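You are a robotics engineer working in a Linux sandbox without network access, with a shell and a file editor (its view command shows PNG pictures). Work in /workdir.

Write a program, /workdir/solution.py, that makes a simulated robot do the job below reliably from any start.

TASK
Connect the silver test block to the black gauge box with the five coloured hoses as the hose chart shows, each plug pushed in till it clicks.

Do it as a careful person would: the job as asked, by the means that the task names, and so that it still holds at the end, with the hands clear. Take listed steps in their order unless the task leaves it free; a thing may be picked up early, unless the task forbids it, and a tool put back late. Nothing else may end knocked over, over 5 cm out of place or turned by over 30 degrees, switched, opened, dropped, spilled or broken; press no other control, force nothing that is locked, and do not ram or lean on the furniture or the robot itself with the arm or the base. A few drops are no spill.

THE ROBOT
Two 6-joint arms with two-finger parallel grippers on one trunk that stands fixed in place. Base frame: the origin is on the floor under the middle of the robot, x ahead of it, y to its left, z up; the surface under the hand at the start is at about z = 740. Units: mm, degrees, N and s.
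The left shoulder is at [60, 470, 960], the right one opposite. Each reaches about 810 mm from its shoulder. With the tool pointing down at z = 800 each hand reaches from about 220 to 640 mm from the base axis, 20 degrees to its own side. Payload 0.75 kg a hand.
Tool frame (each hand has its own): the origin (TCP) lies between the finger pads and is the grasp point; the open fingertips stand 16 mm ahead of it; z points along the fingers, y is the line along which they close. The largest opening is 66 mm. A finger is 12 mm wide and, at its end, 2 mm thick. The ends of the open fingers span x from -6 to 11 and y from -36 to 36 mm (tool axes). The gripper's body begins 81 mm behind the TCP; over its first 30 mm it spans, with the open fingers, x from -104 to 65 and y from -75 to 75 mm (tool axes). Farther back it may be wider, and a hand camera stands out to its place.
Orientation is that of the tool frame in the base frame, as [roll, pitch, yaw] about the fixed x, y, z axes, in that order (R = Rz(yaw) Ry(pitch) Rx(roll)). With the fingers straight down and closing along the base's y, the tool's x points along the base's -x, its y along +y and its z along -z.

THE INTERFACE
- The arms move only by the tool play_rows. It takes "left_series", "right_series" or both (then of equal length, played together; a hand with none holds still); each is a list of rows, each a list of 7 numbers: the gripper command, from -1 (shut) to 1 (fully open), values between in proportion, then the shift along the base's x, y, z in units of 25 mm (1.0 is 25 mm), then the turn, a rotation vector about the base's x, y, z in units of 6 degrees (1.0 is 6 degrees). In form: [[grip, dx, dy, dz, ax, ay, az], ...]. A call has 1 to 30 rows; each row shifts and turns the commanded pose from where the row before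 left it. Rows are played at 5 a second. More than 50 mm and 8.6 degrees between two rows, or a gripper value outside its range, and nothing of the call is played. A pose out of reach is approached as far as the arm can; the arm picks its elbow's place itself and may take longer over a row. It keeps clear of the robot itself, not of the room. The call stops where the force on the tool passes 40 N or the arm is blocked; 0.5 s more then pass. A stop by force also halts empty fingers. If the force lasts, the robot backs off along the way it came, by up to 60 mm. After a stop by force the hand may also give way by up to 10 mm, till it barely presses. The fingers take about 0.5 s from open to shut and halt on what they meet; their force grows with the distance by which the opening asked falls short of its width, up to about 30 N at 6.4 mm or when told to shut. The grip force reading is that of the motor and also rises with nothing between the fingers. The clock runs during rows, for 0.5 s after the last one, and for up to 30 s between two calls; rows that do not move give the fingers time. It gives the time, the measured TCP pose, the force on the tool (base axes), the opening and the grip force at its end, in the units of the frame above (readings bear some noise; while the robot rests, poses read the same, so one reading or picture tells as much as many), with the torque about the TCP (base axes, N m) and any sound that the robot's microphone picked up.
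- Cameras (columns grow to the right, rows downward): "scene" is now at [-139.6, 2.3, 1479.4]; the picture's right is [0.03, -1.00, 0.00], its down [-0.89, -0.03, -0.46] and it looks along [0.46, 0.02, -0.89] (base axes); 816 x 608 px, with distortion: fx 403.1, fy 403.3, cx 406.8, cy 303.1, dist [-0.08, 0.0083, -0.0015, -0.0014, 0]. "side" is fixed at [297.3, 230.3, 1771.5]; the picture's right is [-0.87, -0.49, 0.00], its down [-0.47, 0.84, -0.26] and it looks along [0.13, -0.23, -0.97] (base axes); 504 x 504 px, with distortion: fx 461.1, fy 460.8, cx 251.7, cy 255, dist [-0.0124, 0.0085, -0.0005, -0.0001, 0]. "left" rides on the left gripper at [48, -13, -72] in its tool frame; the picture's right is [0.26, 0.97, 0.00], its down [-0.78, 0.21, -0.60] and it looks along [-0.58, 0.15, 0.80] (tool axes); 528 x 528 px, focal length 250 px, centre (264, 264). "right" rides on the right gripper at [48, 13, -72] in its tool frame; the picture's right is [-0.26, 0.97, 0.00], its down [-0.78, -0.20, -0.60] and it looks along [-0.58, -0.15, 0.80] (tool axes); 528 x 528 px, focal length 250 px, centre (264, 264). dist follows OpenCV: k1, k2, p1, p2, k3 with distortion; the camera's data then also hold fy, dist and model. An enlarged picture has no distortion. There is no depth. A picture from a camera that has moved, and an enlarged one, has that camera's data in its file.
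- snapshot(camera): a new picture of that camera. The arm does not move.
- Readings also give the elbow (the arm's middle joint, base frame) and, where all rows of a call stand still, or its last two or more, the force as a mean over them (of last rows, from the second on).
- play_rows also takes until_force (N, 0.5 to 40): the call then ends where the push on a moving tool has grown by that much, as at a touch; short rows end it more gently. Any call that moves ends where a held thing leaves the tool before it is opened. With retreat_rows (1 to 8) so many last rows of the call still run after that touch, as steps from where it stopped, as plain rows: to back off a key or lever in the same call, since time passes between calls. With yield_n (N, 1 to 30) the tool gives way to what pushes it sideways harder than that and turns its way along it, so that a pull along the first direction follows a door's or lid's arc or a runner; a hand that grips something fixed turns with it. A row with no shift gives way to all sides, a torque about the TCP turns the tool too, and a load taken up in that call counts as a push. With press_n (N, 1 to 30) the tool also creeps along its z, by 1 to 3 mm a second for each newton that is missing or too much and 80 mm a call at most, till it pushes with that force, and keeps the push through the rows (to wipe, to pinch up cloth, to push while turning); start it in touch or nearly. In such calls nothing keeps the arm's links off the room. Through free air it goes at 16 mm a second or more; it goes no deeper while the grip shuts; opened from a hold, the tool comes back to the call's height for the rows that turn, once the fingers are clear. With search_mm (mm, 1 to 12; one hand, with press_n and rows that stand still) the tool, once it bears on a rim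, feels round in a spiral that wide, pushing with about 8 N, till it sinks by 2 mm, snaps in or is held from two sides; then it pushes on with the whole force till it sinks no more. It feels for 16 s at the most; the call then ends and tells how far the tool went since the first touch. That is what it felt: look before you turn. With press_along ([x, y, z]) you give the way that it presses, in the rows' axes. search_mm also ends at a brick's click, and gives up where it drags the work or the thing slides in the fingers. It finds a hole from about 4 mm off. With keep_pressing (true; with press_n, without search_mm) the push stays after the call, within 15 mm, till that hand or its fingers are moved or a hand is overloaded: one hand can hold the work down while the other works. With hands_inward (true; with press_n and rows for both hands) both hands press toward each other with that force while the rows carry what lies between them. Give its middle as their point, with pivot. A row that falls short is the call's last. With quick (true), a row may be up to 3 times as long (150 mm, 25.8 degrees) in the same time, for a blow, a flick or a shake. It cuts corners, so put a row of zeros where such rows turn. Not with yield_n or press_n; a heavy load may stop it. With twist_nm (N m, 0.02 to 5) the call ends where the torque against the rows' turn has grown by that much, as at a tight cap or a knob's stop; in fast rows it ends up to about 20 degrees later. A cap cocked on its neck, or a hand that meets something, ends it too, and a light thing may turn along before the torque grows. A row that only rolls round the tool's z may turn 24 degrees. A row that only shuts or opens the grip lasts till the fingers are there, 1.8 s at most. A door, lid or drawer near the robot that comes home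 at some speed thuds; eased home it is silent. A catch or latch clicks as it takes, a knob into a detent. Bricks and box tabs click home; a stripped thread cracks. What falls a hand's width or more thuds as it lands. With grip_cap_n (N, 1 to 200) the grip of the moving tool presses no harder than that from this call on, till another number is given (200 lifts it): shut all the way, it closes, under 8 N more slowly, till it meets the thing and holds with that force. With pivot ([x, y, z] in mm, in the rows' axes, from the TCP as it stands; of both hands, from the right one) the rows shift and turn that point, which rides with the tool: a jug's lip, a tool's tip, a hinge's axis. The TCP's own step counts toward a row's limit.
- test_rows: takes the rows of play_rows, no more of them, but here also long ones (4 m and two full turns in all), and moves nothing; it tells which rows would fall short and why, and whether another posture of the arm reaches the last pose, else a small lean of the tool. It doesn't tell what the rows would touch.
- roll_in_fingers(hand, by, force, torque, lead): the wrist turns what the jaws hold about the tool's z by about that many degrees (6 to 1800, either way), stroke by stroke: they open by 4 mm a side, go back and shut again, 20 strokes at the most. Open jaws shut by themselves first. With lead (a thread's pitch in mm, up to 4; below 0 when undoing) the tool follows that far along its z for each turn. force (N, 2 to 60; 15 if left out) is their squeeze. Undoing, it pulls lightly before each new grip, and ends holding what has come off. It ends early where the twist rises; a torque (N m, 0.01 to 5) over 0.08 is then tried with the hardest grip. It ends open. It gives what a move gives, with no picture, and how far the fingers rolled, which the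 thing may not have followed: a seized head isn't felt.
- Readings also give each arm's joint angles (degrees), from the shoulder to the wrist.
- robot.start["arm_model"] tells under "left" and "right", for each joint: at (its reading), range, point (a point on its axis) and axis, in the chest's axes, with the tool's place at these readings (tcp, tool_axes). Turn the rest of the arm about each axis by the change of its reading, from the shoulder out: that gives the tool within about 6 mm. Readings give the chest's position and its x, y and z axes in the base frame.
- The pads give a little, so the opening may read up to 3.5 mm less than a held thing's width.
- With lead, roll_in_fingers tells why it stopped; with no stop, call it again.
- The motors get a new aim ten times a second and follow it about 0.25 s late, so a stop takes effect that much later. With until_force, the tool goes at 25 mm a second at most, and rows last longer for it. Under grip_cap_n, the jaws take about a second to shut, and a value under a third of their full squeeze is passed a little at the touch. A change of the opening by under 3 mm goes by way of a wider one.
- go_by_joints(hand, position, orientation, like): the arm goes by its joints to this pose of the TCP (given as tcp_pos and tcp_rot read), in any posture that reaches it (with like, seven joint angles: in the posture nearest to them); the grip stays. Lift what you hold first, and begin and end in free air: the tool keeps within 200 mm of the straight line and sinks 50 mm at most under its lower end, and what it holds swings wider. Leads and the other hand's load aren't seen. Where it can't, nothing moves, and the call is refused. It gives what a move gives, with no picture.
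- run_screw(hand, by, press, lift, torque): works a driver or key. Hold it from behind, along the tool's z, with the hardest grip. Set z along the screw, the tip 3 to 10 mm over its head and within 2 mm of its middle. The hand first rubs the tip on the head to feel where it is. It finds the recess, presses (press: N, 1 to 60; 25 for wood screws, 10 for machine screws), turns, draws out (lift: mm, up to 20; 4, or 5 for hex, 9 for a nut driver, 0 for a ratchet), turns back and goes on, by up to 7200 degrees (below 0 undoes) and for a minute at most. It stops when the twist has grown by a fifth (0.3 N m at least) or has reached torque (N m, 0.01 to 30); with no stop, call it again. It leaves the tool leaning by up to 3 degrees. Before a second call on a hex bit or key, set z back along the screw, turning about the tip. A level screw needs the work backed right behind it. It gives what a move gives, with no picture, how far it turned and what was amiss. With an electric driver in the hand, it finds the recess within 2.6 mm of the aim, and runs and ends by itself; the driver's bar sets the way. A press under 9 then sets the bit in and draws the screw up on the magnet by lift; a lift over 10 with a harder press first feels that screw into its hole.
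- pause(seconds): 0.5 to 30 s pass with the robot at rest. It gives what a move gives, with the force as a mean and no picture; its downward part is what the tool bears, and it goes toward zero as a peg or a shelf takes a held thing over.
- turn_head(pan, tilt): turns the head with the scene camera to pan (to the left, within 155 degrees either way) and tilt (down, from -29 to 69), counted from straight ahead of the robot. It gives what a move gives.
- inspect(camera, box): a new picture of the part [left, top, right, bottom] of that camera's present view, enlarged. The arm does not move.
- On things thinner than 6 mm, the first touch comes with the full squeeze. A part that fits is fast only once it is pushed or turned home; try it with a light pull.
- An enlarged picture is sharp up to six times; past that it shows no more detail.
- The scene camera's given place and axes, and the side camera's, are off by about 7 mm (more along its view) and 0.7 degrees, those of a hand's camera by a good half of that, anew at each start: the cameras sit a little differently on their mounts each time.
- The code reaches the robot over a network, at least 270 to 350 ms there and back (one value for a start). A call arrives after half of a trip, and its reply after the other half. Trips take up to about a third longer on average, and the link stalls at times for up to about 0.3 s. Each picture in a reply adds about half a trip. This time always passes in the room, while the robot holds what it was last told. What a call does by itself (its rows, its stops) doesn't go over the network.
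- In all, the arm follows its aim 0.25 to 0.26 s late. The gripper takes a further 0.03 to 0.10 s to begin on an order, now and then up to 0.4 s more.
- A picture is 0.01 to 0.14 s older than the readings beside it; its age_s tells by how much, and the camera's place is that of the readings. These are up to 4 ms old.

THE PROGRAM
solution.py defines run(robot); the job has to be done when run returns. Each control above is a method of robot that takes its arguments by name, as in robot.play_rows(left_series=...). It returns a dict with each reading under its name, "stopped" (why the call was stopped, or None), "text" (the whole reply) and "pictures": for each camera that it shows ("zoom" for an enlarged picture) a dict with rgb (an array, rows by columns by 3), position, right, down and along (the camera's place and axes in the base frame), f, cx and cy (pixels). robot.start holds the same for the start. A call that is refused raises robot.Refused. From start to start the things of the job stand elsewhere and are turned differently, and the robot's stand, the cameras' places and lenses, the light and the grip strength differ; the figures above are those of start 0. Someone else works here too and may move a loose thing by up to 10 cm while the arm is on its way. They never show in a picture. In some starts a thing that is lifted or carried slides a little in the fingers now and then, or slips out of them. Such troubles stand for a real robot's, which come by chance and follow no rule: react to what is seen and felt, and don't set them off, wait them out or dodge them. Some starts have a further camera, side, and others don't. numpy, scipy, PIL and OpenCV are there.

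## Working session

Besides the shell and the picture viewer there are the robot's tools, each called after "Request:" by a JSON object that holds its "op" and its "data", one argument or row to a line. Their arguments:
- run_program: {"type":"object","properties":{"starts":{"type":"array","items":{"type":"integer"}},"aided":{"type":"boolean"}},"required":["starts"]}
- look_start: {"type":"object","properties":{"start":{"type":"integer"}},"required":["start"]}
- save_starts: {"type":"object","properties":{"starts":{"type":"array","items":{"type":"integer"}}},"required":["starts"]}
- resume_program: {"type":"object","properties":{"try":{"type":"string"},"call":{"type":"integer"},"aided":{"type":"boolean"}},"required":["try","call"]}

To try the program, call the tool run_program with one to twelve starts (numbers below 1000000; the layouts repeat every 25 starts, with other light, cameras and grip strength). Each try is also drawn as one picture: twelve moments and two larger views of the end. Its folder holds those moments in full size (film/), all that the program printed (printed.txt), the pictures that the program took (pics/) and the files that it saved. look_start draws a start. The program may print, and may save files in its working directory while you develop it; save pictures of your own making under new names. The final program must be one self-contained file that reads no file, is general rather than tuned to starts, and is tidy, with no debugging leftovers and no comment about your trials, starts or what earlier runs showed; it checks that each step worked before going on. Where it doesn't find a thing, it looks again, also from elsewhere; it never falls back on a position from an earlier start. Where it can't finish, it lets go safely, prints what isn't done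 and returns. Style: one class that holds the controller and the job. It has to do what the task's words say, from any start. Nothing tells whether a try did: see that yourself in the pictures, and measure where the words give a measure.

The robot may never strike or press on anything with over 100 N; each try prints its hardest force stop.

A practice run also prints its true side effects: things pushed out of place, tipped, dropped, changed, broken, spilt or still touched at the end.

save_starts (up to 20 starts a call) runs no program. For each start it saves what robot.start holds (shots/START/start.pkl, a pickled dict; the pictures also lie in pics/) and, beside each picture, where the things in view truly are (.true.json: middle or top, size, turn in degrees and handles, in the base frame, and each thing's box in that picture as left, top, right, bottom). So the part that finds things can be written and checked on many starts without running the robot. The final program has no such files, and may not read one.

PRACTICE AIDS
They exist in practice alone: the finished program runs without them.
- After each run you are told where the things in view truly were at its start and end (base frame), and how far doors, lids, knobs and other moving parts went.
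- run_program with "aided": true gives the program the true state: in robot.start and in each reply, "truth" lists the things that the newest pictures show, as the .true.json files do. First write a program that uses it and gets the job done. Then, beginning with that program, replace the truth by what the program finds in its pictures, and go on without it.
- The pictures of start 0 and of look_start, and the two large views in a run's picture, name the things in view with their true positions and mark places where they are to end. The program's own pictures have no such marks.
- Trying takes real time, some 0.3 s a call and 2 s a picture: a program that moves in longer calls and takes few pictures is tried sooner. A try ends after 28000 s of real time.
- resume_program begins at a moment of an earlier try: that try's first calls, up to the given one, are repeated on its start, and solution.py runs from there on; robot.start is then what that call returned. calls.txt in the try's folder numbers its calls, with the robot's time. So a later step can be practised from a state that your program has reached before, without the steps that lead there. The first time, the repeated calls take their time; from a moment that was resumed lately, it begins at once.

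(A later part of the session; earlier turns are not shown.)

```bash
cd /workdir && cat src/c_vis.py
```

```text
# ---------------------------------------------------------------- pictures

def log_colours(rgb):
    """Red and blue against green, and the brightness, all as logarithms."""
    logs = np.log(np.maximum(cv2.GaussianBlur(rgb, (0, 0), 1.0) - np.float32([0, 2, 11]), 8))
    return np.dstack([logs[..., 0] - logs[..., 1], logs[..., 2] - logs[..., 1], logs[..., 1]])


def mat_colour(picture):
    """The colour of the green mat, which all other colours of that camera are measured from."""
    tones = log_colours(picture["rgb"].astype(np.float32))[::2, ::2].reshape(-1, 3)
    red, blue, light = tones.T
    tones = tones[(red + blue < -0.25) & (red < -0.02) & (blue < -0.1) & (light > 3.8)]
    mat = np.median(tones, 0)
    for _ in range(3):
        near = tones[np.linalg.norm(tones[:, :2] - mat[:2], axis=1) < 0.08]
        mat = np.r_[np.median(near[:, :2], 0), np.percentile(near[:, 2], 70)]
    return mat.astype(np.float32)


def make_view(picture, mat):
    rgb = picture["rgb"].astype(np.float32)
    axes = np.transpose([picture["right"], picture["down"], picture["along"]])
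    return SimpleNamespace(
        rgb=rgb, tones=log_colours(rgb) - mat, clear=np.ones(rgb.shape[:2], np.float32),
        pos=np.array(picture["position"], float), axes=Rotation.from_matrix(axes).as_matrix(),
        f=picture["f"], centre=np.array([picture["cx"], picture["cy"]]) - 0.5)


def likeness(tones, colour):
    red, blue, light = tones[..., 0], tones[..., 1], tones[..., 2]
    if colour == "red":
        return ramp(red, 0.45, 0.8) * ramp(blue, -0.35, -0.2)
    if colour == "yellow":
        return ramp(-blue, 0.33, 0.65) * ramp(red, 0.85, 0.65) * ramp(red, -0.2, 0)
    if colour == "green":
        return ramp(-0.8 * red - 0.6 * blue, 0.06, 0.26) * ramp(red, 0, -0.08)
    if colour == "blue":
        return ramp(0.83 * blue - 0.55 * red, 0.3, 0.52)
    if colour == "brass":
        return np.clip(-blue / 0.35, -1, 2.5)
    neutral = ramp(np.hypot(red - 0.15, blue - 0.15), 0.17, 0.1)
    return neutral * (ramp(light, 0.15, 0.45) if colour == "bright" else ramp(light, -0.45, 0.05))


def project(view, points):
    seen = (points - view.pos) @ view.axes
    return seen[..., :2] / np.maximum(seen[..., 2:], 1) * view.f + view.centre


def sample(image, pixels):
    pixels = pixels.astype(np.float32)
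    return cv2.remap(image, pixels[..., 0], pixels[..., 1], cv2.INTER_LINEAR)


def disc(radius):
    return cv2.getStructuringElement(cv2.MORPH_ELLIPSE, (2 * round(radius) + 1,) * 2)


def frame_round(view, points, square=False):
    """The box of a camera's plain view that holds these points."""
    pixels = project(view, np.array(points, float))
    size = np.array(view.rgb.shape[1::-1])
    span = np.minimum(np.full(2, max(*np.ptp(pixels, axis=0), 88)) if square else np.ptp(pixels, axis=0), size)
    low = np.clip((pixels.min(0) + pixels.max(0) - span) / 2, 0, size - span)
    return [int(v) for v in np.r_[low, low.astype(int) + span.astype(int)]]


def hide(view, corners):
    """Marks what the convex body with these corners covers."""
    hull = cv2.convexHull(np.round(project(view, corners)).astype(np.int32))
    cv2.fillConvexPoly(view.clear, hull, 0)


# ---------------------------------------------------------------- top views of the bench

def top_view(views, height, corner=MAP_CORNER, size=MAP_SIZE, axes=np.eye(3), origin=np.zeros(3)):
    """Colours on a level plane, indexed by x and y; axes and origin place the views' frame."""
    cells = lattice(np.arange(size[0]) + corner[0], np.arange(size[1]) + corner[1], [height])
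    cells = ((cells - origin) @ axes).reshape(*size, 3)
    tones = np.zeros((*size, 3), np.float32)
    for view in views:
        pixels = project(view, cells)
        seen = sample(view.clear, pixels) > 0.99
        tones[seen] = sample(view.tones, pixels)[seen]
    return tones


def read_map(image, cells):
    return ndimage.map_coordinates(image, np.moveaxis(cells, -1, 0), order=1)


def box_marks(hand):
    """Height, colour, place from the middle socket and weight of what marks out a box."""
    row = np.c_[np.zeros(5), SOCKET_PITCH[hand] * np.arange(-2, 3)]
    circle = np.array([heading(angle)[:2, 0] for angle in range(0, 360, 30)])

    def rings(middles, radius):
        return (middles[:, None] + radius * circle).reshape(-1, 2)

    marks = [(SOCKET_Z, "brass", rings(row, 7), 0.3), (SOCKET_Z, "brass", rings(row, 14), -0.3)]
    if hand == "right":
        dials = row + DIAL[:2]
        return marks + [(SOCKET_Z + DIAL[2], "bright", rings(dials, 18), 1),
                        (SOCKET_Z + DIAL[2], "bright", rings(dials, 28), -1)]
    return marks + [(BENCH + 66, "blue", lattice([55, 67], range(-72, 73, 6)), 1),
                    (BENCH + 66, "blue", lattice([49, 73], range(-72, 73, 6)), -0.6),
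                    (BENCH + 66, "blue", lattice([57, 65], [-86, -80, 80, 86]), -0.5),
                    (BENCH + 66, "blue", lattice([57, 65], [-72, -67, 67, 72]), 0.5),
                    (BENCH + 66, "white", lattice([25, 35, 45], range(-120, 121, 20)), 0.3)]


def find_box(views, hand):
    """The middle socket and the axes of the box that this hand serves, or None."""
    marks = box_marks(hand)
    planes = {height: top_view(views, height) for height, *_ in marks}
    layers = [(likeness(planes[height], colour), spots, weight / len(spots))
              for height, colour, spots, weight in marks]
    coarse = [cv2.GaussianBlur(image, (0, 0), 2)[::3, ::3] for image, *_ in layers]
    best = (-np.inf,)
    for yaw in range(-45, 46, 3):
        total = 0
        for image, (_, spots, weight) in zip(coarse, layers):
            kernel = np.zeros((121, 121), np.float32)
            np.add.at(kernel, tuple(np.round(spots @ heading(yaw)[:2, :2].T / 3 + 60).astype(int).T), weight)
            total = total + cv2.filter2D(image, -1, kernel, borderType=cv2.BORDER_CONSTANT)
        best = max(best, (total.max(), *3 * np.array(np.unravel_index(total.argmax(), total.shape)), yaw))
    pose = np.array(best[1:], float)
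    for step in (1.5, 1.0, 0.5, 0.25):
        poses = pose + step * lattice(*[range(-2, 3)] * 3) * [1, 1, 0.6]
        rots = np.array([heading(yaw)[:2, :2].T for yaw in poses[:, 2]])
        total = sum(weight * read_map(image, spots @ rots + poses[:, None, :2]).sum(1)
                    for image, spots, weight in layers)
        pose = poses[total.argmax()]
    note("box", hand, pose[:2] + MAP_CORNER, pose[2], best[0], total.max())  #dbg
    if total.max() < 0.6:
        return None
    return SimpleNamespace(pos=np.r_[pose[:2] + MAP_CORNER, SOCKET_Z], axes=heading(pose[2]))


def thin_parts(image):
    return image - cv2.morphologyEx(image, cv2.MORPH_OPEN, disc(7))


def find_plugs(image, corner):
    """Thick blobs of one colour with a hose behind them, the most plug-like first."""
    thin = thin_parts(image)
    image = (image + cv2.morphologyEx(image, cv2.MORPH_CLOSE, disc(6))) / 2
    blurred = cv2.GaussianBlur(image, (0, 0), 5) - cv2.GaussianBlur(image, (0, 0), 16)
    peaks = np.argwhere((blurred == ndimage.maximum_filter(blurred, 13)) & (blurred > 0.3))
    yaws = np.arange(-180, 180, 5)
    rots = np.array([heading(yaw)[:2, :2].T for yaw in yaws])
    core, flanks = lattice(range(-11, 12, 4), [-6, -2, 2, 6]), lattice(range(-11, 12, 4), [-12.5, 12.5])
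    ends = lattice([-18, 18], [-6, -3, 3, 6])
    behind = lattice(range(-30, -61, -6), np.linspace(-1, 1, 15))
    behind[:, 1] *= 0.55 * (-behind[:, 0] - 22)
    plugs = []
    for peak in sorted(peaks, key=lambda cell: -blurred[tuple(cell)])[:25]:
        middles = peak + lattice(*[range(-4, 5, 2)] * 2)

        def seen(spots, where=image):
            return read_map(where, (spots @ rots)[None] + middles[:, None, None])

        hose = seen(behind, thin).reshape(len(middles), len(yaws), -1, 15).max(-1).mean(-1)
        shape = seen(core).mean(-1) - 0.7 * seen(flanks).mean(-1) - 0.5 * seen(ends).mean(-1)
        score = shape + 0.4 * hose
        i, j = np.unravel_index(score.argmax(), score.shape)
        if shape[i, j] > 0.3:
            plugs.append(SimpleNamespace(pos=np.r_[middles[i] + corner, LYING_Z], yaw=float(yaws[j]),
                                         score=score[i, j], hose=hose[i, j]))
    return sorted(plugs, key=lambda plug: -plug.score)


def cell_of(places):
    """Map indices of places on the bench."""
    cells = np.clip(np.round(np.asarray(places)[..., :2] - MAP_CORNER), 0, np.array(MAP_SIZE) - 1)
    return tuple(np.moveaxis(cells.astype(int), -1, 0))


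def hull_of(cells):
    """The convex part of the map that these cells span."""
    return cv2.fillConvexPoly(np.zeros(MAP_SIZE, np.uint8), cv2.convexHull(cells[:, ::-1].astype(np.int32)), 1) > 0


def trace_hose(seen, hidden):
    """The longest course along what is seen of a hose, passing where it may lie hidden."""
    seen, hidden = seen[::2, ::2], hidden[::2, ::2]
    cost = np.where(seen > 0.45, 2 - seen, np.where(hidden, 3.0, 30.0))
    index = np.arange(cost.size).reshape(cost.shape)
    links = [(index[:-1], index[1:], 1), (index[:, :-1], index[:, 1:], 1),
             (index[:-1, :-1], index[1:, 1:], 1.41), (index[1:, :-1], index[:-1, 1:], 1.41)]
    source, target = (np.concatenate([link[k].ravel() for link in links]) for k in (0, 1))
    length = np.concatenate([np.full(link[0].size, link[2]) for link in links])
    graph = sparse.csr_matrix((length * (cost.flat[source] + cost.flat[target]), (source, target)),
                              shape=(cost.size, cost.size))
    pieces, count = ndimage.label(seen > 0.45, np.ones((3, 3)))
    if not count:
        return np.zeros((0, 2))
    end = np.flatnonzero(pieces == 1 + np.bincount(pieces.ravel())[1:].argmax())[0]
    for _ in range(3):
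        total, before = dijkstra(graph, directed=False, indices=end, return_predecessors=True, limit=2000)
        gain, reached = np.zeros(cost.size), np.flatnonzero(np.isfinite(total))
        for cell in reached[np.argsort(total[reached])[1:]]:
            gain[cell] = gain[before[cell]] + (1 if cost.flat[cell] < 2 else -0.07 * cost.flat[cell])
        end = gain.argmax()
    chain = [end]
    while before[chain[-1]] >= 0:
        chain.append(before[chain[-1]])
    course = 2.0 * np.transpose(np.unravel_index(chain, cost.shape)) + MAP_CORNER
    return ndimage.uniform_filter1d(course, 5, axis=0, mode="nearest")


def map_bench(views, boxes):
    """Where each colour lies on the open bench, where a hose may lie hidden, and what is bare mat."""
    tones = top_view(views, LYING_Z)
    bare = (np.hypot(tones[..., 0], tones[..., 1]) < 0.09) & tones.any(2)
    pieces = ndimage.label(cv2.morphologyEx(bare.astype(np.uint8), cv2.MORPH_OPEN, disc(6)))[0]
    mat = np.argwhere(np.isin(pieces, 1 + np.flatnonzero(np.bincount(pieces.ravel())[1:] > 5000)))
    bench = ndimage.binary_erosion(hull_of(mat), disc(2))
    places = lattice(*map(range, MAP_SIZE)).reshape(*MAP_SIZE, 2) + MAP_CORNER
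    free, roomy = np.ones(MAP_SIZE, bool), np.ones(MAP_SIZE, bool)
    for hand, box in boxes.items():
        depth, width = np.moveaxis((places - box.pos[:2]) @ box.axes[:2, :2], -1, 0)
        beyond = abs(width) - BOX_SIZE[hand][1] / 2
        free &= (depth < 125) | (beyond > 150)
        roomy &= (depth < -45) | (beyond > 150)
        corners = box.pos + lattice([-3, BOX_SIZE[hand][0]], np.array([-0.5, 0.5]) * BOX_SIZE[hand][1], [-36, 32]) @ box.axes.T
        eye = views[0].pos
        shadow = eye + (corners - eye) * (LYING_Z - eye[2]) / (corners[:, 2:] - eye[2])
        free &= ~ndimage.binary_dilation(hull_of(np.transpose(cell_of(np.vstack([shadow, corners])))), disc(3))
        free &= (depth < 0) | (beyond > 0)
    maps = {colour: likeness(tones, "bright" if colour == "white" else colour) * (bench & free) for colour in COLOURS}
    return SimpleNamespace(maps=maps, hidden=free & ~(bench & bare),
                           bare=ndimage.binary_closing(bare, disc(1)) & bench & roomy)


# ---------------------------------------------------------------- fitting outlines in hand views
# An outline gives, for an eye in the thing's own axes, points on its visible edges, their
# tangents, and the way out of the thing (zero on edges that lie within its silhouette).

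def plug_outline(eye):
    """The hexagon and the ferrule of a plug, x toward the pin."""
    along, rows = np.array([1.0, 0, 0]), []
    faces = rolls(range(0, 360, 60))
    facing = [(face[:, 1] @ eye - 7.5) / np.linalg.norm(eye) for face in faces]
    for i, face in enumerate(faces):
        normal, across = face[:, 1], face[:, 2]
        shown = [facing[i] > 0.1, facing[(i + 1) % 6] > 0.1]
        if any(shown):
            outward = (normal + faces[(i + 1) % 6][:, 1]) * (not all(shown))
            rows += [(7.5 * normal + 4.33 * across + x * along, along, outward) for x in np.linspace(-11.5, 11.5, 15)]
        ends = {1: along, -1: 0 * along} if shown[0] else {-1: normal} if -0.45 < facing[i] < 0 else {}
        for end, outward in ends.items():
            for w in np.linspace(-3.6, 3.6, 9):
                radius = np.hypot(7.5, w)
                rows.append((7.5 * normal + w * across + end * (HEXAGON - 0.55 * (radius - 7.5)) * along,
                             across - end * 0.55 * w / radius * along, outward))
    for x, radius, arc, count in ((-14.88, 5.95, 100, 25), (-15.88, 4.35, 70, 11), (-23.88, 4.4, 70, 13)):
        for face in rolls(np.degrees(np.arctan2(eye[2], eye[1])) + np.linspace(-arc, arc, count)):
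            rows.append((radius * face[:, 1] + x * along, face[:, 2], -face[:, 1] * (radius > 5)))
    return np.transpose(rows, (1, 0, 2))


def socket_outline(_eye):
    """The brass hexagon round a socket, x into the box."""
    faces = rolls(range(0, 360, 60))
    return np.transpose([(radius * (0.866 * face[:, 1] + w * face[:, 2]), face[:, 2], out * face[:, 1])
                         for face in faces for radius, out, count in ((10.05, 1, 12), (5.0, -1, 6))
                         for w in np.linspace(-0.4, 0.4, count)], (1, 0, 2))


def finger_outline(eye):
    """The ends of both fingers when fully open, tool axes."""
    rows = []
    near = np.sign(eye[1])
    for side, tip, skew, front, slope, back in ((near, 32.43, -0.08, -3.41, 0.08, 8.18),
                                                (-near, 33.48, -0.16, -1.19, 0.21, 8.32)):
        for start, way, outward, steps in (
                ([0, side * tip, FINGER_TIP], [1, side * skew, 0], [0, -side, 1], np.linspace(-3.5, 3.5, 8)),
                ([front, side * 33, FINGER_TIP], [-slope, 0, -1], [-1, -side, 0], np.linspace(3, 28, 14)),
                ([back, side * 35, FINGER_TIP], [0.21, side * 0.4, -1], [1, 0, 1], np.linspace(2, 22, 14))):
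            rows += [(start + step * np.array(way), way, outward) for step in steps]
    return np.transpose(np.array(rows, float), (1, 0, 2))


def finger_points(opening, side):
    """Points all over one finger, tool axes."""
    return np.array([[x, side * y, FINGER_TIP - up] for up in range(0, 71, 7)
                     for x in np.linspace(-3.5 - 0.38 * up, 8.5 + 0.21 * up, 3)
                     for y in (opening / 2 + 0.2 + 0.05 * up, opening / 2 + 2.5 + 0.4 * up)])


def hand_points(opening):
    """Points of both fingers and of the gripper's body, tool axes."""
    return np.vstack([finger_points(opening, 1), finger_points(opening, -1),
                      lattice([-20, 20], [-75, 75], [-81]), lattice([-104, 65], [-22, 22], [-81])])


def drawn(view, outline, pos, axes):
    """An outline's points, their pixels, their normals in the picture, and which are on the rim."""
    points, tangents, outward = outline(axes.T @ (view.pos - pos))
    pixels = project(view, points @ axes.T + pos)
    tangents = unit(project(view, (points + 0.1 * tangents) @ axes.T + pos) - pixels)
    normals = np.c_[-tangents[:, 1], tangents[:, 0]]
    side = np.sum((project(view, (points + 0.1 * outward) @ axes.T + pos) - pixels) * normals, 1)
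    return points, pixels, normals * np.where(side < 0, -1, 1)[:, None], outward.any(1)


def find_edges(view, mask, pixels, normals, rim, span, trust):
    """The best edge within span pixels of each point, and how sure it is; trust if off the mask's."""
    offsets = np.arange(-span - 5, span + 6.0)
    lines = pixels[:, None] + offsets[:, None] * normals[:, None]
    sideways = (normals[:, ::-1] * [1, -1])[:, None]
    profile = np.mean([sample(view.rgb, lines + k * sideways) for k in (-3, -1.5, 0, 1.5, 3)], 0)
    inside = np.mean([sample(mask, lines + k * sideways) for k in (-2, 0, 2)], 0)
    clear = ndimage.minimum_filter1d(sample(view.clear, lines), 9, axis=1)
    slope = np.linalg.norm(ndimage.gaussian_filter1d(profile, 1.0, axis=1, order=1, mode="nearest"), axis=2)
    within, beyond = ((np.roll(inside, 3 * k, 1) + np.roll(inside, 4 * k, 1)) / 2 for k in (1, -1))
    fitting = np.where(rim[:, None], np.clip(1.5 * (within - beyond), trust, 1), 1)
    peak = (slope >= np.roll(slope, 1, 1)) & (slope >= np.roll(slope, -1, 1)) & (abs(offsets) <= span)
    sure = slope / (slope + 1.5) * fitting * peak * clear
    i = np.arange(len(pixels))
    j = np.clip((sure * (1 - 0.5 * (offsets / (span + 6)) ** 2)).argmax(1), 1, len(offsets) - 2)
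    a, b, c = slope[i, j - 1], slope[i, j], slope[i, j + 1]
    shift = offsets[j] + np.clip(0.5 * (a - c) / np.minimum(a - 2 * b + c, -1e-6), -0.5, 0.5)
    return pixels + shift[:, None] * normals, sure[i, j]


def places_round(view, pos, reach, depths):
    """A grid of places across the line of sight to pos."""
    steps = np.arange(-reach, reach + 0.1, 1.0)
    return pos + lattice(steps, steps, depths) @ (turn_onto(view.axes[:, 2], unit(pos - view.pos)) @ view.axes).T


def best_overlap(view, outline, mask, pos, axes, reach):
    """The place within reach of pos where the outline's rim best encloses the mask."""
    points, _, normals, rim = drawn(view, outline, pos, axes)
    places = places_round(view, pos, reach, [-6, 0, 6])
    pixels = project(view, places[:, None] + points[rim] @ axes.T)
    margin = normals[rim] * 1.1 * view.f / ((pos - view.pos) @ view.axes[:, 2])
    inner, outer = pixels - margin, pixels + margin
    step = np.clip(sample(mask, inner) - sample(mask, outer), -1, 1)
    return places[(step * sample(view.clear, inner) * sample(view.clear, outer)).sum(1).argmax()]


def edge_maps(view, blur):
    """For each of twelve directions, how near each pixel is to an edge that faces that way."""
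    smooth = cv2.GaussianBlur(view.rgb, (0, 0), 1.3)
    by_row, by_column = np.gradient(smooth, axis=(0, 1))
    xx, xy, yy = ((a * b).sum(2) for a, b in ((by_column, by_column), (by_column, by_row), (by_row, by_row)))
    maps = []
    for angle in np.radians(range(0, 360, 30)):
        power = np.maximum(2 * ((xx - yy) * np.cos(angle) + 2 * xy * np.sin(angle)) - xx - yy, 0).astype(np.float32)
        maps.append(cv2.GaussianBlur(cv2.dilate(power / (power + 1.5), disc(blur)), (0, 0), blur) * view.clear)
    return np.array(maps)


def fit(view, outline, mask, pos, axes, spread, reach=0, spans=(1.6, 1.0, 0.6, 0.35, 0.25), trust=0.0):
    """Fits an outline to the picture; spread is how far off (mm, degrees) pos and axes may be."""
    prior = 1 / np.r_[spread[:3], np.radians(spread[3:])] ** 2
    first_pos, first_axes = pos, axes
    if reach:
        pos = best_overlap(view, outline, mask, pos, axes, reach)
    scale = view.f / ((pos - view.pos) @ view.axes[:, 2])
    for span in np.maximum(np.round(scale * np.array(spans)), 3):
        points, pixels, normals, rim = drawn(view, outline, pos, axes)
        edges, sure = find_edges(view, mask, pixels, normals, rim, span, trust)

        def misses(change):
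            moved = points @ (axes @ turn(change[3:])).T + pos + first_axes @ change[:3]
            return np.sum((project(view, moved) - edges) * normals, 1)

        for _ in range(5):
            miss = misses(np.zeros(6))
            jacobian = np.transpose([(misses(1e-4 * e) - miss) / 1e-4 for e in np.eye(6)])
            weight = 0.3 * sure / (max(0.5, span / 6) ** 2 + miss ** 2)
            strayed = np.r_[first_axes.T @ (pos - first_pos), turn_between(np.eye(3), first_axes.T @ axes)]
            normal = jacobian.T @ (jacobian * weight[:, None]) + np.diag(prior)
            change = -np.linalg.solve(normal, jacobian.T @ (weight * miss) + prior * strayed)
            pos, axes = pos + first_axes @ change[:3], axes @ turn(change[3:])
    support = sure / (1 + (misses(np.zeros(6)) / 0.8) ** 2)
    shown = sample(view.clear, pixels[None]).mean()
    return SimpleNamespace(pos=pos, axes=axes, shown=shown, quality=support.mean() / max(shown, 0.3),
                           points=points, support=support, sd=np.sqrt(np.diag(np.linalg.inv(normal))),  #dbg
                           )


def fit_plug(view, colour, pos, axes):
    return fit(view, plug_outline, likeness(view.tones, colour), pos, axes, [4, 4, 4, 10, 6, 6],
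               spans=(0.8, 0.5, 0.35, 0.25), trust=0.5)


def seek_plug(view, colour, pos, axes, reach, yaws, tilts):
    """The best fit of a plug within reach of pos, turned from axes by these angles and at any roll."""
    keep(view, colour, pos, axes, reach, yaws, tilts)  #dbg
    edges = edge_maps(view, 0.3 * view.f / np.linalg.norm(pos - view.pos))
    places = places_round(view, pos, reach, [-8, -4, 0, 4, 8])
    tinted = sample(likeness(view.tones, colour),
                    project(view, places[:, None] + lattice([-9, -3, 3, 9], [-3, 3], [3]) @ axes.T)).mean(1)
    places = places[tinted >= 0.5 * tinted.max()]
    seen = ((places - view.pos) @ view.axes).astype(np.float32)
    starts = []
    for turned in axes @ Rotation.from_euler("ZYX", lattice(yaws, tilts, range(0, 60, 12)), degrees=True).as_matrix():
        points, _, normals, _ = (part[::2] for part in drawn(view, plug_outline, pos, turned))
        direction = np.round(np.arctan2(normals[:, 1], normals[:, 0]) * 12 / np.pi).astype(int) % 12
        x, y, z = seen.T[:, :, None] + (points @ turned.T @ view.axes).T[:, None].astype(np.float32)
        column, row = (np.clip(u * view.f / z + centre + 0.5, 0, size - 1).astype(int)
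                       for u, centre, size in zip((x, y), view.centre, edges.shape[:0:-1]))
        scores = edges[direction, row, column].mean(1)
        starts.append((scores.max(), places[scores.argmax()], turned))
    starts.sort(key=lambda start: -start[0])
    return max((fit_plug(view, colour, *start[1:]) for start in starts[:6]), key=lambda found: found.quality)


def find_row(view, pitch, pos, axes):
    """Middle and direction of a row of five sockets that is known to within some cm and degrees; or None."""
    radius = 8 * view.f / np.linalg.norm(pos - view.pos)
    brass = cv2.morphologyEx(np.clip(likeness(view.tones, "brass"), -0.2, 0.8), cv2.MORPH_CLOSE, disc(0.8 * radius))
    blobs = cv2.GaussianBlur(brass, (0, 0), 0.6 * radius) - cv2.GaussianBlur(brass, (0, 0), 1.4 * radius)
    blobs = np.tanh(np.maximum(blobs, 0) / 0.3) * view.clear
    marks, weights = pitch * np.arange(-2, 2.1, 0.5), np.resize([1 / 5, -1 / 4], 9)
    best = np.zeros(5)
    for step, reach in ((4.0, 11), (1.5, 4), (0.5, 4)):
        places = best[:3] + step * lattice(*[range(-reach, reach + 1)] * 3)
        choices = []
        for angles in best[3:] + 0.6 * step * lattice(*[range(-4, 5)] * 2):
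            row = np.outer(marks, axes @ heading(*angles)[:, 1])
            scores = sample(blobs, project(view, pos + places[:, None] + row)) @ weights
            scores -= 0.02 * (np.sum(places ** 2, 1) / 30 ** 2 + np.sum(angles ** 2) / 6 ** 2)
            choices.append((scores.max(), *places[scores.argmax()], *angles))
        score, best = max(choices)[0], np.array(max(choices)[1:])
    note("row", score, best)  #dbg
    return (pos + best[:3], axes @ heading(*best[3:])[:, 1]) if score > 0.3 else None


def find_dial(view, pos, axes):
    """The middle of a dial's face that is known to within two cm; or None."""
    light = cv2.GaussianBlur(view.tones[..., 2], (0, 0), 1.5)
    circle = np.array([axes @ heading(angle)[:, 0] for angle in range(0, 360, 10)])
    for step, reach in ((2.0, 10), (0.7, 4)):
        places = pos + step * lattice(*[range(-reach, reach + 1)] * 2, range(-7, 8)) @ axes.T
        inner, outer = (project(view, places[:, None] + radius * circle) for radius in (22.5 - step / 2, 25 + step / 2))
        contrast = np.clip(sample(light, inner) - sample(light, outer), -0.6, 0.6)
        scores = (contrast * sample(view.clear, inner) * sample(view.clear, outer)).mean(1)
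        pos = places[scores.argmax()]
    note("dial", pos, scores.max())  #dbg
    return pos if scores.max() > 0.35 else None
```

```bash
cd /workdir && cat src/b_geo.py src/dev.py build.sh; cat tmp/sv.py tmp/w.sh tmp/tr.py; ls -d */ ; ls runs 2>/dev/null | tail -15
```

```text
# ---------------------------------------------------------------- geometry

def ramp(x, start, end):
    return np.clip((x - start) / (end - start), 0, 1)


def unit(v):
    return v / np.maximum(np.linalg.norm(v, axis=-1, keepdims=True), 1e-9)


def turn(rotvec):
    return Rotation.from_rotvec(rotvec).as_matrix()


def turn_between(before, after):
    return Rotation.from_matrix(after @ before.T).as_rotvec()


def turn_onto(a, b):
    """The smallest rotation that takes direction a to direction b."""
    normal = np.cross(a, b)
    return turn(unit(normal) * np.arctan2(np.linalg.norm(normal), a @ b))


def heading(yaw, roll=0.0):
    """Axes whose x is level and points along yaw."""
    return Rotation.from_euler("ZX", [yaw, roll], degrees=True).as_matrix()


def rolls(angles):
    return turn(np.outer(np.radians(angles), [1, 0, 0]))


def yaw_of(direction):
    return np.degrees(np.arctan2(direction[1], direction[0]))


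def tool_axes(yaw, pitch=0.0, roll=0.0):
    """Fingers down round a plug that points along yaw; pitch leans them toward its pin."""
    return heading(yaw, roll) @ turn([0, np.radians(180 - pitch), 0])


def lattice(*ranges):
    return np.stack(np.meshgrid(*ranges, indexing="ij"), -1).reshape(-1, len(ranges)).astype(float)


def distance(a, b):
    return np.linalg.norm(np.asarray(a)[..., :2] - np.asarray(b)[..., :2], axis=-1)


def length_of(course):
    return distance(course[1:], course[:-1]).sum()


def hose_loop(starts, outwards):
    """How a hose will lie whose ends leave these places in these directions."""
    part = np.linspace(0, 1, 60)[:, None]
    for handle in range(60, 400, 10):
        a, d = starts
        b, c = starts + handle * outwards
        loop = (1 - part) ** 3 * a + 3 * part * (1 - part) * ((1 - part) * b + part * c) + part ** 3 * d
        if length_of(loop) > HOSE_LENGTH:
            break
    return loop


def make_arm(model, chest):
    used = [i for i, axis in enumerate(model["axis"]) if np.any(axis)]
    return SimpleNamespace(
        used=used, at=np.radians(model["at"])[used], range=np.radians(model["range"])[used],
        points=np.array(model["point"])[used] + chest, axes=unit(np.array(model["axis"])[used]),
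        tcp=np.array(model["tcp"]) + chest,
        tool=Rotation.from_matrix(np.transpose(model["tool_axes"])).as_matrix())


def forward(arm, joints):
    """Place and axes of the tool, and the Jacobian."""
    rot, shift, axes, points = np.eye(3), np.zeros(3), [], []
    for axis, point, step in zip(arm.axes, arm.points, turn(arm.axes * (joints - arm.at)[:, None])):
        axes.append(rot @ axis)
        points.append(rot @ point + shift)
        shift = shift + rot @ (point - step @ point)
        rot = rot @ step
    tcp = rot @ arm.tcp + shift
    return tcp, rot @ arm.tool, np.c_[np.cross(axes, tcp - np.array(points)), axes].T


def inverse(arm, pos, axes, joints):
    weight = np.array([1, 1, 1, WRIST, WRIST, WRIST])
    for _ in range(40):
        now, rot, jacobian = forward(arm, joints)
        jacobian = jacobian * weight[:, None]
        error = np.r_[pos - now, turn_between(rot, axes)] * weight
        step = np.linalg.solve(jacobian.T @ jacobian + 25 * np.eye(6), jacobian.T @ error)
        joints = joints + step * min(1, 0.3 / max(abs(step).max(), 1e-9))
        if abs(step).max() < 1e-6:
            break
    return joints


def wrist_span(arm, pos, axes):
    return np.linalg.norm(pos - WRIST * axes[:, 2] - arm.points[1], axis=-1)


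def leaned(arm, pos, axes):
    """These axes, leaned away from the shoulder as far as is needed to reach pos."""
    for _ in range(140):
        if wrist_span(arm, pos, axes) < LONGEST_SPAN:
            break
        axes = turn(np.radians(0.5) * unit(np.cross(axes[:, 2], pos - arm.points[1]))) @ axes
    return axes




# ======== dev only
import pickle, traceback, os
np.set_printoptions(precision=2, suppress=True, linewidth=220)
cv2.setNumThreads(1)
_dbg = open('dbg.txt', 'w'); _job = []; _log = []; _shots = [0]
def note(*a):
    t = _job[0].reply['t'] if _job and hasattr(_job[0], 'reply') else 0
    print('%5.1f' % t, *[('%.2f' % x if isinstance(x, (float, np.floating)) else x) for x in a], file=_dbg, flush=True)
def shot(view, found):
    im = np.clip(255 * (view.rgb / 255) ** 0.7, 0, 255).astype('uint8')
    edge = cv2.morphologyEx(view.clear, cv2.MORPH_GRADIENT, np.ones((2, 2))) > 0
    im[edge] = (0, 160, 255)
    for u, w in zip(project(view, found.points @ found.axes.T + found.pos), found.support):
        cv2.circle(im, tuple(np.round(u * 8).astype(int).tolist()), 10, (255, 0, 255) if w > 0.25 else (255, 255, 0), -1, cv2.LINE_AA, 3)
    _shots[0] += 1
    cv2.imwrite('o%03d.jpg' % _shots[0], im[:, :, ::-1], [1, 85]); print('      -> o%03d' % _shots[0], file=_dbg)
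_kept = []; _zooms = [0]
def keep(view, *args):
    _kept.append((_zooms[0] - 1, _job[0].reply['t'], {h: _job[0].reply[h + '_finger_gap'] for h in HANDS}, dict(_job[0].mat), view.pos, view.axes, view.f, view.centre, bool(view.clear.min() < 1), args))
class _Robot:
    def __init__(s, r): s._r = r; s.start = r.start; s.Refused = r.Refused; s.n = 0
    def __getattr__(s, name):
        def call(**kw):
            r = getattr(s._r, name)(**kw); s.n += 1; _zooms[0] += name == 'inspect'
            rec = {k: v for k, v in r.items() if k not in ('pictures', 'text')}
            rec['pics'] = {k: {a: b for a, b in p.items() if a != 'rgb'} for k, p in (r.get('pictures') or {}).items()}
            _log.append((name, kw, rec))
            if r.get('heard'): note('HEARD', r['heard'], 'call', s.n)
            if name == 'test_rows' and 'every row is in reach' not in r['text']: note('test_rows:', r['text'][:200].replace('\n', ' '))
            return r
        return call
def run(robot):
    job = HoseJob.__new__(HoseJob); _job.append(job)
    try:
        job.__init__(_Robot(robot)); job.run()
    except Exception:
        print(traceback.format_exc()[-900:]); note(traceback.format_exc())
    finally:
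        pickle.dump(_kept, open('kept.pkl', 'wb'))
        pickle.dump((robot.start['arm_model'], _log), open('log.pkl', 'wb'))
#!/bin/bash
# usage: build.sh [final | "python overrides"]
cd /workdir
if [ "$1" = final ]; then cat src/a_head.py src/b_geo.py src/c_vis.py src/d_job.py | grep -v '#dbg' > solution.py
else cat src/a_head.py src/b_geo.py src/c_vis.py src/d_job.py src/dev.py > solution.py; echo -e "$1" >> solution.py; fi
python3 -m py_compile solution.py && wc -l solution.py
# sv.py cols width run:t ... : survey top views (x up, y left) at the surveys nearest those times
exec(open('tmp/k.py').read())
import json
def surveys(run):
    am,log=pickle.load(open(f'runs/{run}/log.pkl','rb'))
    Z=sorted(glob.glob(f'runs/{run}/pics/*_zoom.png'),key=lambda p:int(p.split('/')[-1].split('_')[0]))
    out=[];k=0;t=0
    for n,kw,r in log:
        t=r.get('t',t)
        if n=='inspect':
            if kw['camera']=='scene':
                p=dict(r['pics']['zoom'],file=Z[k])
                if out and out[-1][0]==t: out[-1][1].append(p)
                else: out.append((t,[p]))
            k+=1
    return out
def load(p): return dict(p,rgb=cv2.imread(p['file'])[:,:,::-1])
if __name__=='__main__':
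    ims=[]
    for a in sys.argv[3:]:
        run,ts=a.split(':'); S=surveys(run)
        for t in ts.split(','):
            tt,P=min(S,key=lambda s:abs(s[0]-float(t))); V=[make_view(load(p),0) for p in P]
            for v in V: v.tones=v.rgb
            im=top_view(V,LYING_Z)[::-1,::-1,::-1]; im=np.clip(255*(im/255)**0.8,0,255).astype('uint8')
            w=int(sys.argv[2]); im=cv2.resize(im,(w,w*MAP_SIZE[0]//MAP_SIZE[1]),interpolation=cv2.INTER_AREA); cv2.putText(im,f'{run} {tt}',(3,14),0,0.5,(255,0,255)); ims.append(im)
    grid(ims,int(sys.argv[1]))
#!/bin/bash
# w.sh run_start t0 t1 [exclude-regex]
awk -v a=$2 -v b=$3 '$1=="->"{if(p)printf " %s", $2; next} {p=($1>=a && $1<=b)} p{printf "\n%s",$0}' runs/$1/dbg.txt | grep -v "${4:- move \| glide \|  at }" | sed 's/np.float32//g; s/array//g; s/  */ /g' | cut -c1-${5:-170}
# tr.py run_start colour t0 t1 : truth of a hose's plugs whenever it changed, with tcp
import sys,pickle,numpy as np
np.set_printoptions(precision=0,suppress=True,linewidth=200)
am,log=pickle.load(open(f'runs/{sys.argv[1]}/log.pkl','rb')); last=None;t=0
for i,(n,kw,r) in enumerate(log):
    t=r.get('t',t)
    if not float(sys.argv[3])<=t<=float(sys.argv[4]) or 'truth' not in r: continue
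    T=r['truth']; T=T if isinstance(T,list) else T.get('things',T)
    P=[np.array(x.get('centre')) for x in T if x['name'].startswith(sys.argv[2]) and 'plug' in x['name']]
    s=' '.join(map(str,P))
    if s!=last and P: print(i+1,t,n,s,'L',np.array(r.get('left_tcp_pos',[0])),'R',np.array(r.get('right_tcp_pos',[0])))
    last=s
__pycache__/
pics/
runs/
shots/
src/
start0/
tmp/
037_start33
037_start44
037_start69
038_start10
038_start12
038_start13
038_start14
038_start17
038_start18
038_start19
038_start3
038_start4
038_start50
038_start6
038_start8
```

```bash
cd /workdir && python3 tmp/sv.py 2 760 038_start18:20,128,165,265 038_start19:20,115,324,469 && tmp/w.sh 038_start18 0 300 | grep -v "lying\|spot\|held\|socket\|slide\|press\|grasp" | head -60
```

```text
 3.2 mount left [-1.39 3.08 -2.86] 0.65 [-0.13 -0.21 4.53] o001
 3.2 mount right [-5.13 -3.47 2.53] 0.48 [-0.09 -0.26 4.64] o002
 10.8 box left [599. 102.] -3.30 1.16 1.67
 10.8 box right [ 541.75 -198.25] -10.20 1.02 1.30
 10.8 hose blue 563 set() [('left', ([423., 223.]), 90.0, (1.39), set()), ('right', ([ 414., -325.]), -90.0, (1.38), set())]
 10.8 hose green 562 {'white'} [('left', ([277., 85.]), 90.0, (1.4), set()), ('right', ([ 293., -456.]), -80.0, (1.34), set())]
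 10.8 hose red 581 set() [('left', ([389., 154.]), 85.0, (1.39), set()), ('right', ([ 360., -394.]), -95.0, (1.38), set())]
 10.8 hose yellow 561 set() [('right', ([ 471., -338.]), -95.0, (1.37), set()), ('left', ([494., 211.]), 85.0, (1.37), set())]
 10.8 hose white 600 {'green'} [('left', ([340., 143.]), 90.0, (1.37), set()), ('right', ([ 266., -399.]), -100.0, (1.21), set())]
 21.3 row 0.87 [-3. -8.5 4.5 -3. 3. ]
 21.3 offset left [ 4.39 -10.88 -2.45]
 21.3 row 0.89 [ 1. -21.5 4.5 -3.3 1.8]
 21.3 offset right [ -1.84 -21.84 -3.84]
 21.3 order ('yellow', 'red', 'white', 'blue', 'green') [np.float64(-0.3), np.float64(-0.5), np.float64(0.8), np.float64(-0.6), np.float64(-0.1), np.float64(0.1), np.floa
 21.3 ==== connect yellow
 76.0 lined [57.3 -0.14 -0.1 ] q [ 23.96 30.37 105.37 -24.11 32.74 56.52]
 87.3 HEARD snap call 55
 89.8 RESULT yellow right lean [22. -4.] seated True click True [10.39 -0.03 0.19]
108.5 lined [57.3 0.12 0.14] q [36.41 58.58 55.11 20.57 35.64 21.15]
117.3 HEARD snap call 77
119.9 RESULT yellow left lean [ 24. -32.] seated True click True [ 8.77 0.21 -0.01]
128.4 box left [599. 102.] -3.30 1.23 1.72
128.4 box right [ 541.5 -198.5] -10.35 1.07 1.35
128.4 hose blue 565 {'yellow'} [('left', ([423., 223.]), 90.0, (1.39), set()), ('right', ([ 414., -325.]), -90.0, (1.39), set())]
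128.4 hose green 563 {'white'} [('left', ([277., 85.]), 90.0, (1.4), set()), ('right', ([ 293., -456.]), -80.0, (1.35), set())]
128.4 hose red 579 set() [('left', ([389., 154.]), 85.0, (1.39), set()), ('right', ([ 360., -394.]), -95.0, (1.38), set())]
128.4 hose white 600 {'green'} [('left', ([340., 143.]), 90.0, (1.37), set()), ('right', ([ 266., -399.]), -100.0, (1.22), set())]
128.4 order ('red', 'white', 'blue', 'green') [np.float64(-0.1), np.float64(0.1), np.float64(-0.1), np.float64(0.3), np.float64(8.9), np.float64(-0.2)]
128.4 ==== connect red
153.2 BADHOLD left
156.9 MISSED ['left']
164.9 box left [599. 102.] -3.30 1.23 1.72
164.9 box right [ 541.5 -198.5] -10.35 1.07 1.35
164.9 hose blue 565 {'yellow'} [('left', ([423., 223.]), 90.0, (1.39), set()), ('right', ([ 414., -325.]), -90.0, (1.39), set())]
164.9 hose green 563 {'white'} [('left', ([277., 85.]), 90.0, (1.4), set()), ('right', ([ 293., -456.]), -80.0, (1.34), set())]
164.9 hose red 585 set() [('left', ([391., 155.]), 80.0, (1.4), set()), ('right', ([ 361., -393.]), -90.0, (1.38), set())]
164.9 hose white 600 {'green'} [('left', ([340., 143.]), 90.0, (1.37), set()), ('right', ([ 267., -400.]), -100.0, (1.24), set())]
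164.9 order ('white', 'green', 'red', 'blue') [np.float64(8.9), np.float64(0.2), np.float64(0.3), np.float64(0.5), np.float64(0.4), np.float64(1.6)]
164.9 ==== connect white
189.3 HEARD thud call 126
212.6 lined [57.3 -0.31 -0.37] q [37.64 65.42 44.3 32.92 36.86 15.67]
222.7 HEARD snap call 146
225.3 RESULT white left lean [ 24. -40.] seated True click True [10.22 -1.18 -1.6 ]
244.1 lined [57.3 0.03 -0.03] q [ 28.72 34.04 98.57 -19.9 35.09 57.17]
254.4 HEARD snap call 169
256.9 RESULT white right lean [22. 0.] seated True click True [10.44 0.24 0.76]
265.3 box left [599. 102.] -3.30 1.19 1.66
265.3 box right [ 541.25 -198.5 ] -10.50 1.03 1.30
265.3 hose blue 565 {'yellow', 'white'} [('left', ([423., 223.]), 90.0, (1.39), set()), ('right', ([ 414., -325.]), -90.0, (1.38), set())]
265.3 hose red 585 {'white'} [('left', ([391., 155.]), 80.0, (1.39), set()), ('right', ([ 361., -393.]), -90.0, (1.39), set())]
265.3 order ('red', 'blue') [np.float64(1.6)]
265.3 ==== connect red
289.5 EMPTY right 0.00
291.3 MISSED ['right']
299.1 box left [599. 102.] -3.30 1.19 1.67
299.1 box right [ 541.25 -198.5 ] -10.50 1.03 1.30
299.1 hose blue 582 {'red', 'yellow', 'white'} [('right', ([ 414., -325.]), -90.0, (1.39), set()), ('left', ([423., 226.]), 95.0, (1.35), set())]
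299.1 hose red 557 {'white'} [('left', ([416., 143.]), 80.0, (1.39), set()), ('right', ([ 373., -398.]), -100.0, (1.38), set())]
299.1 order ('red', 'blue') [np.float64(3.1)]
```

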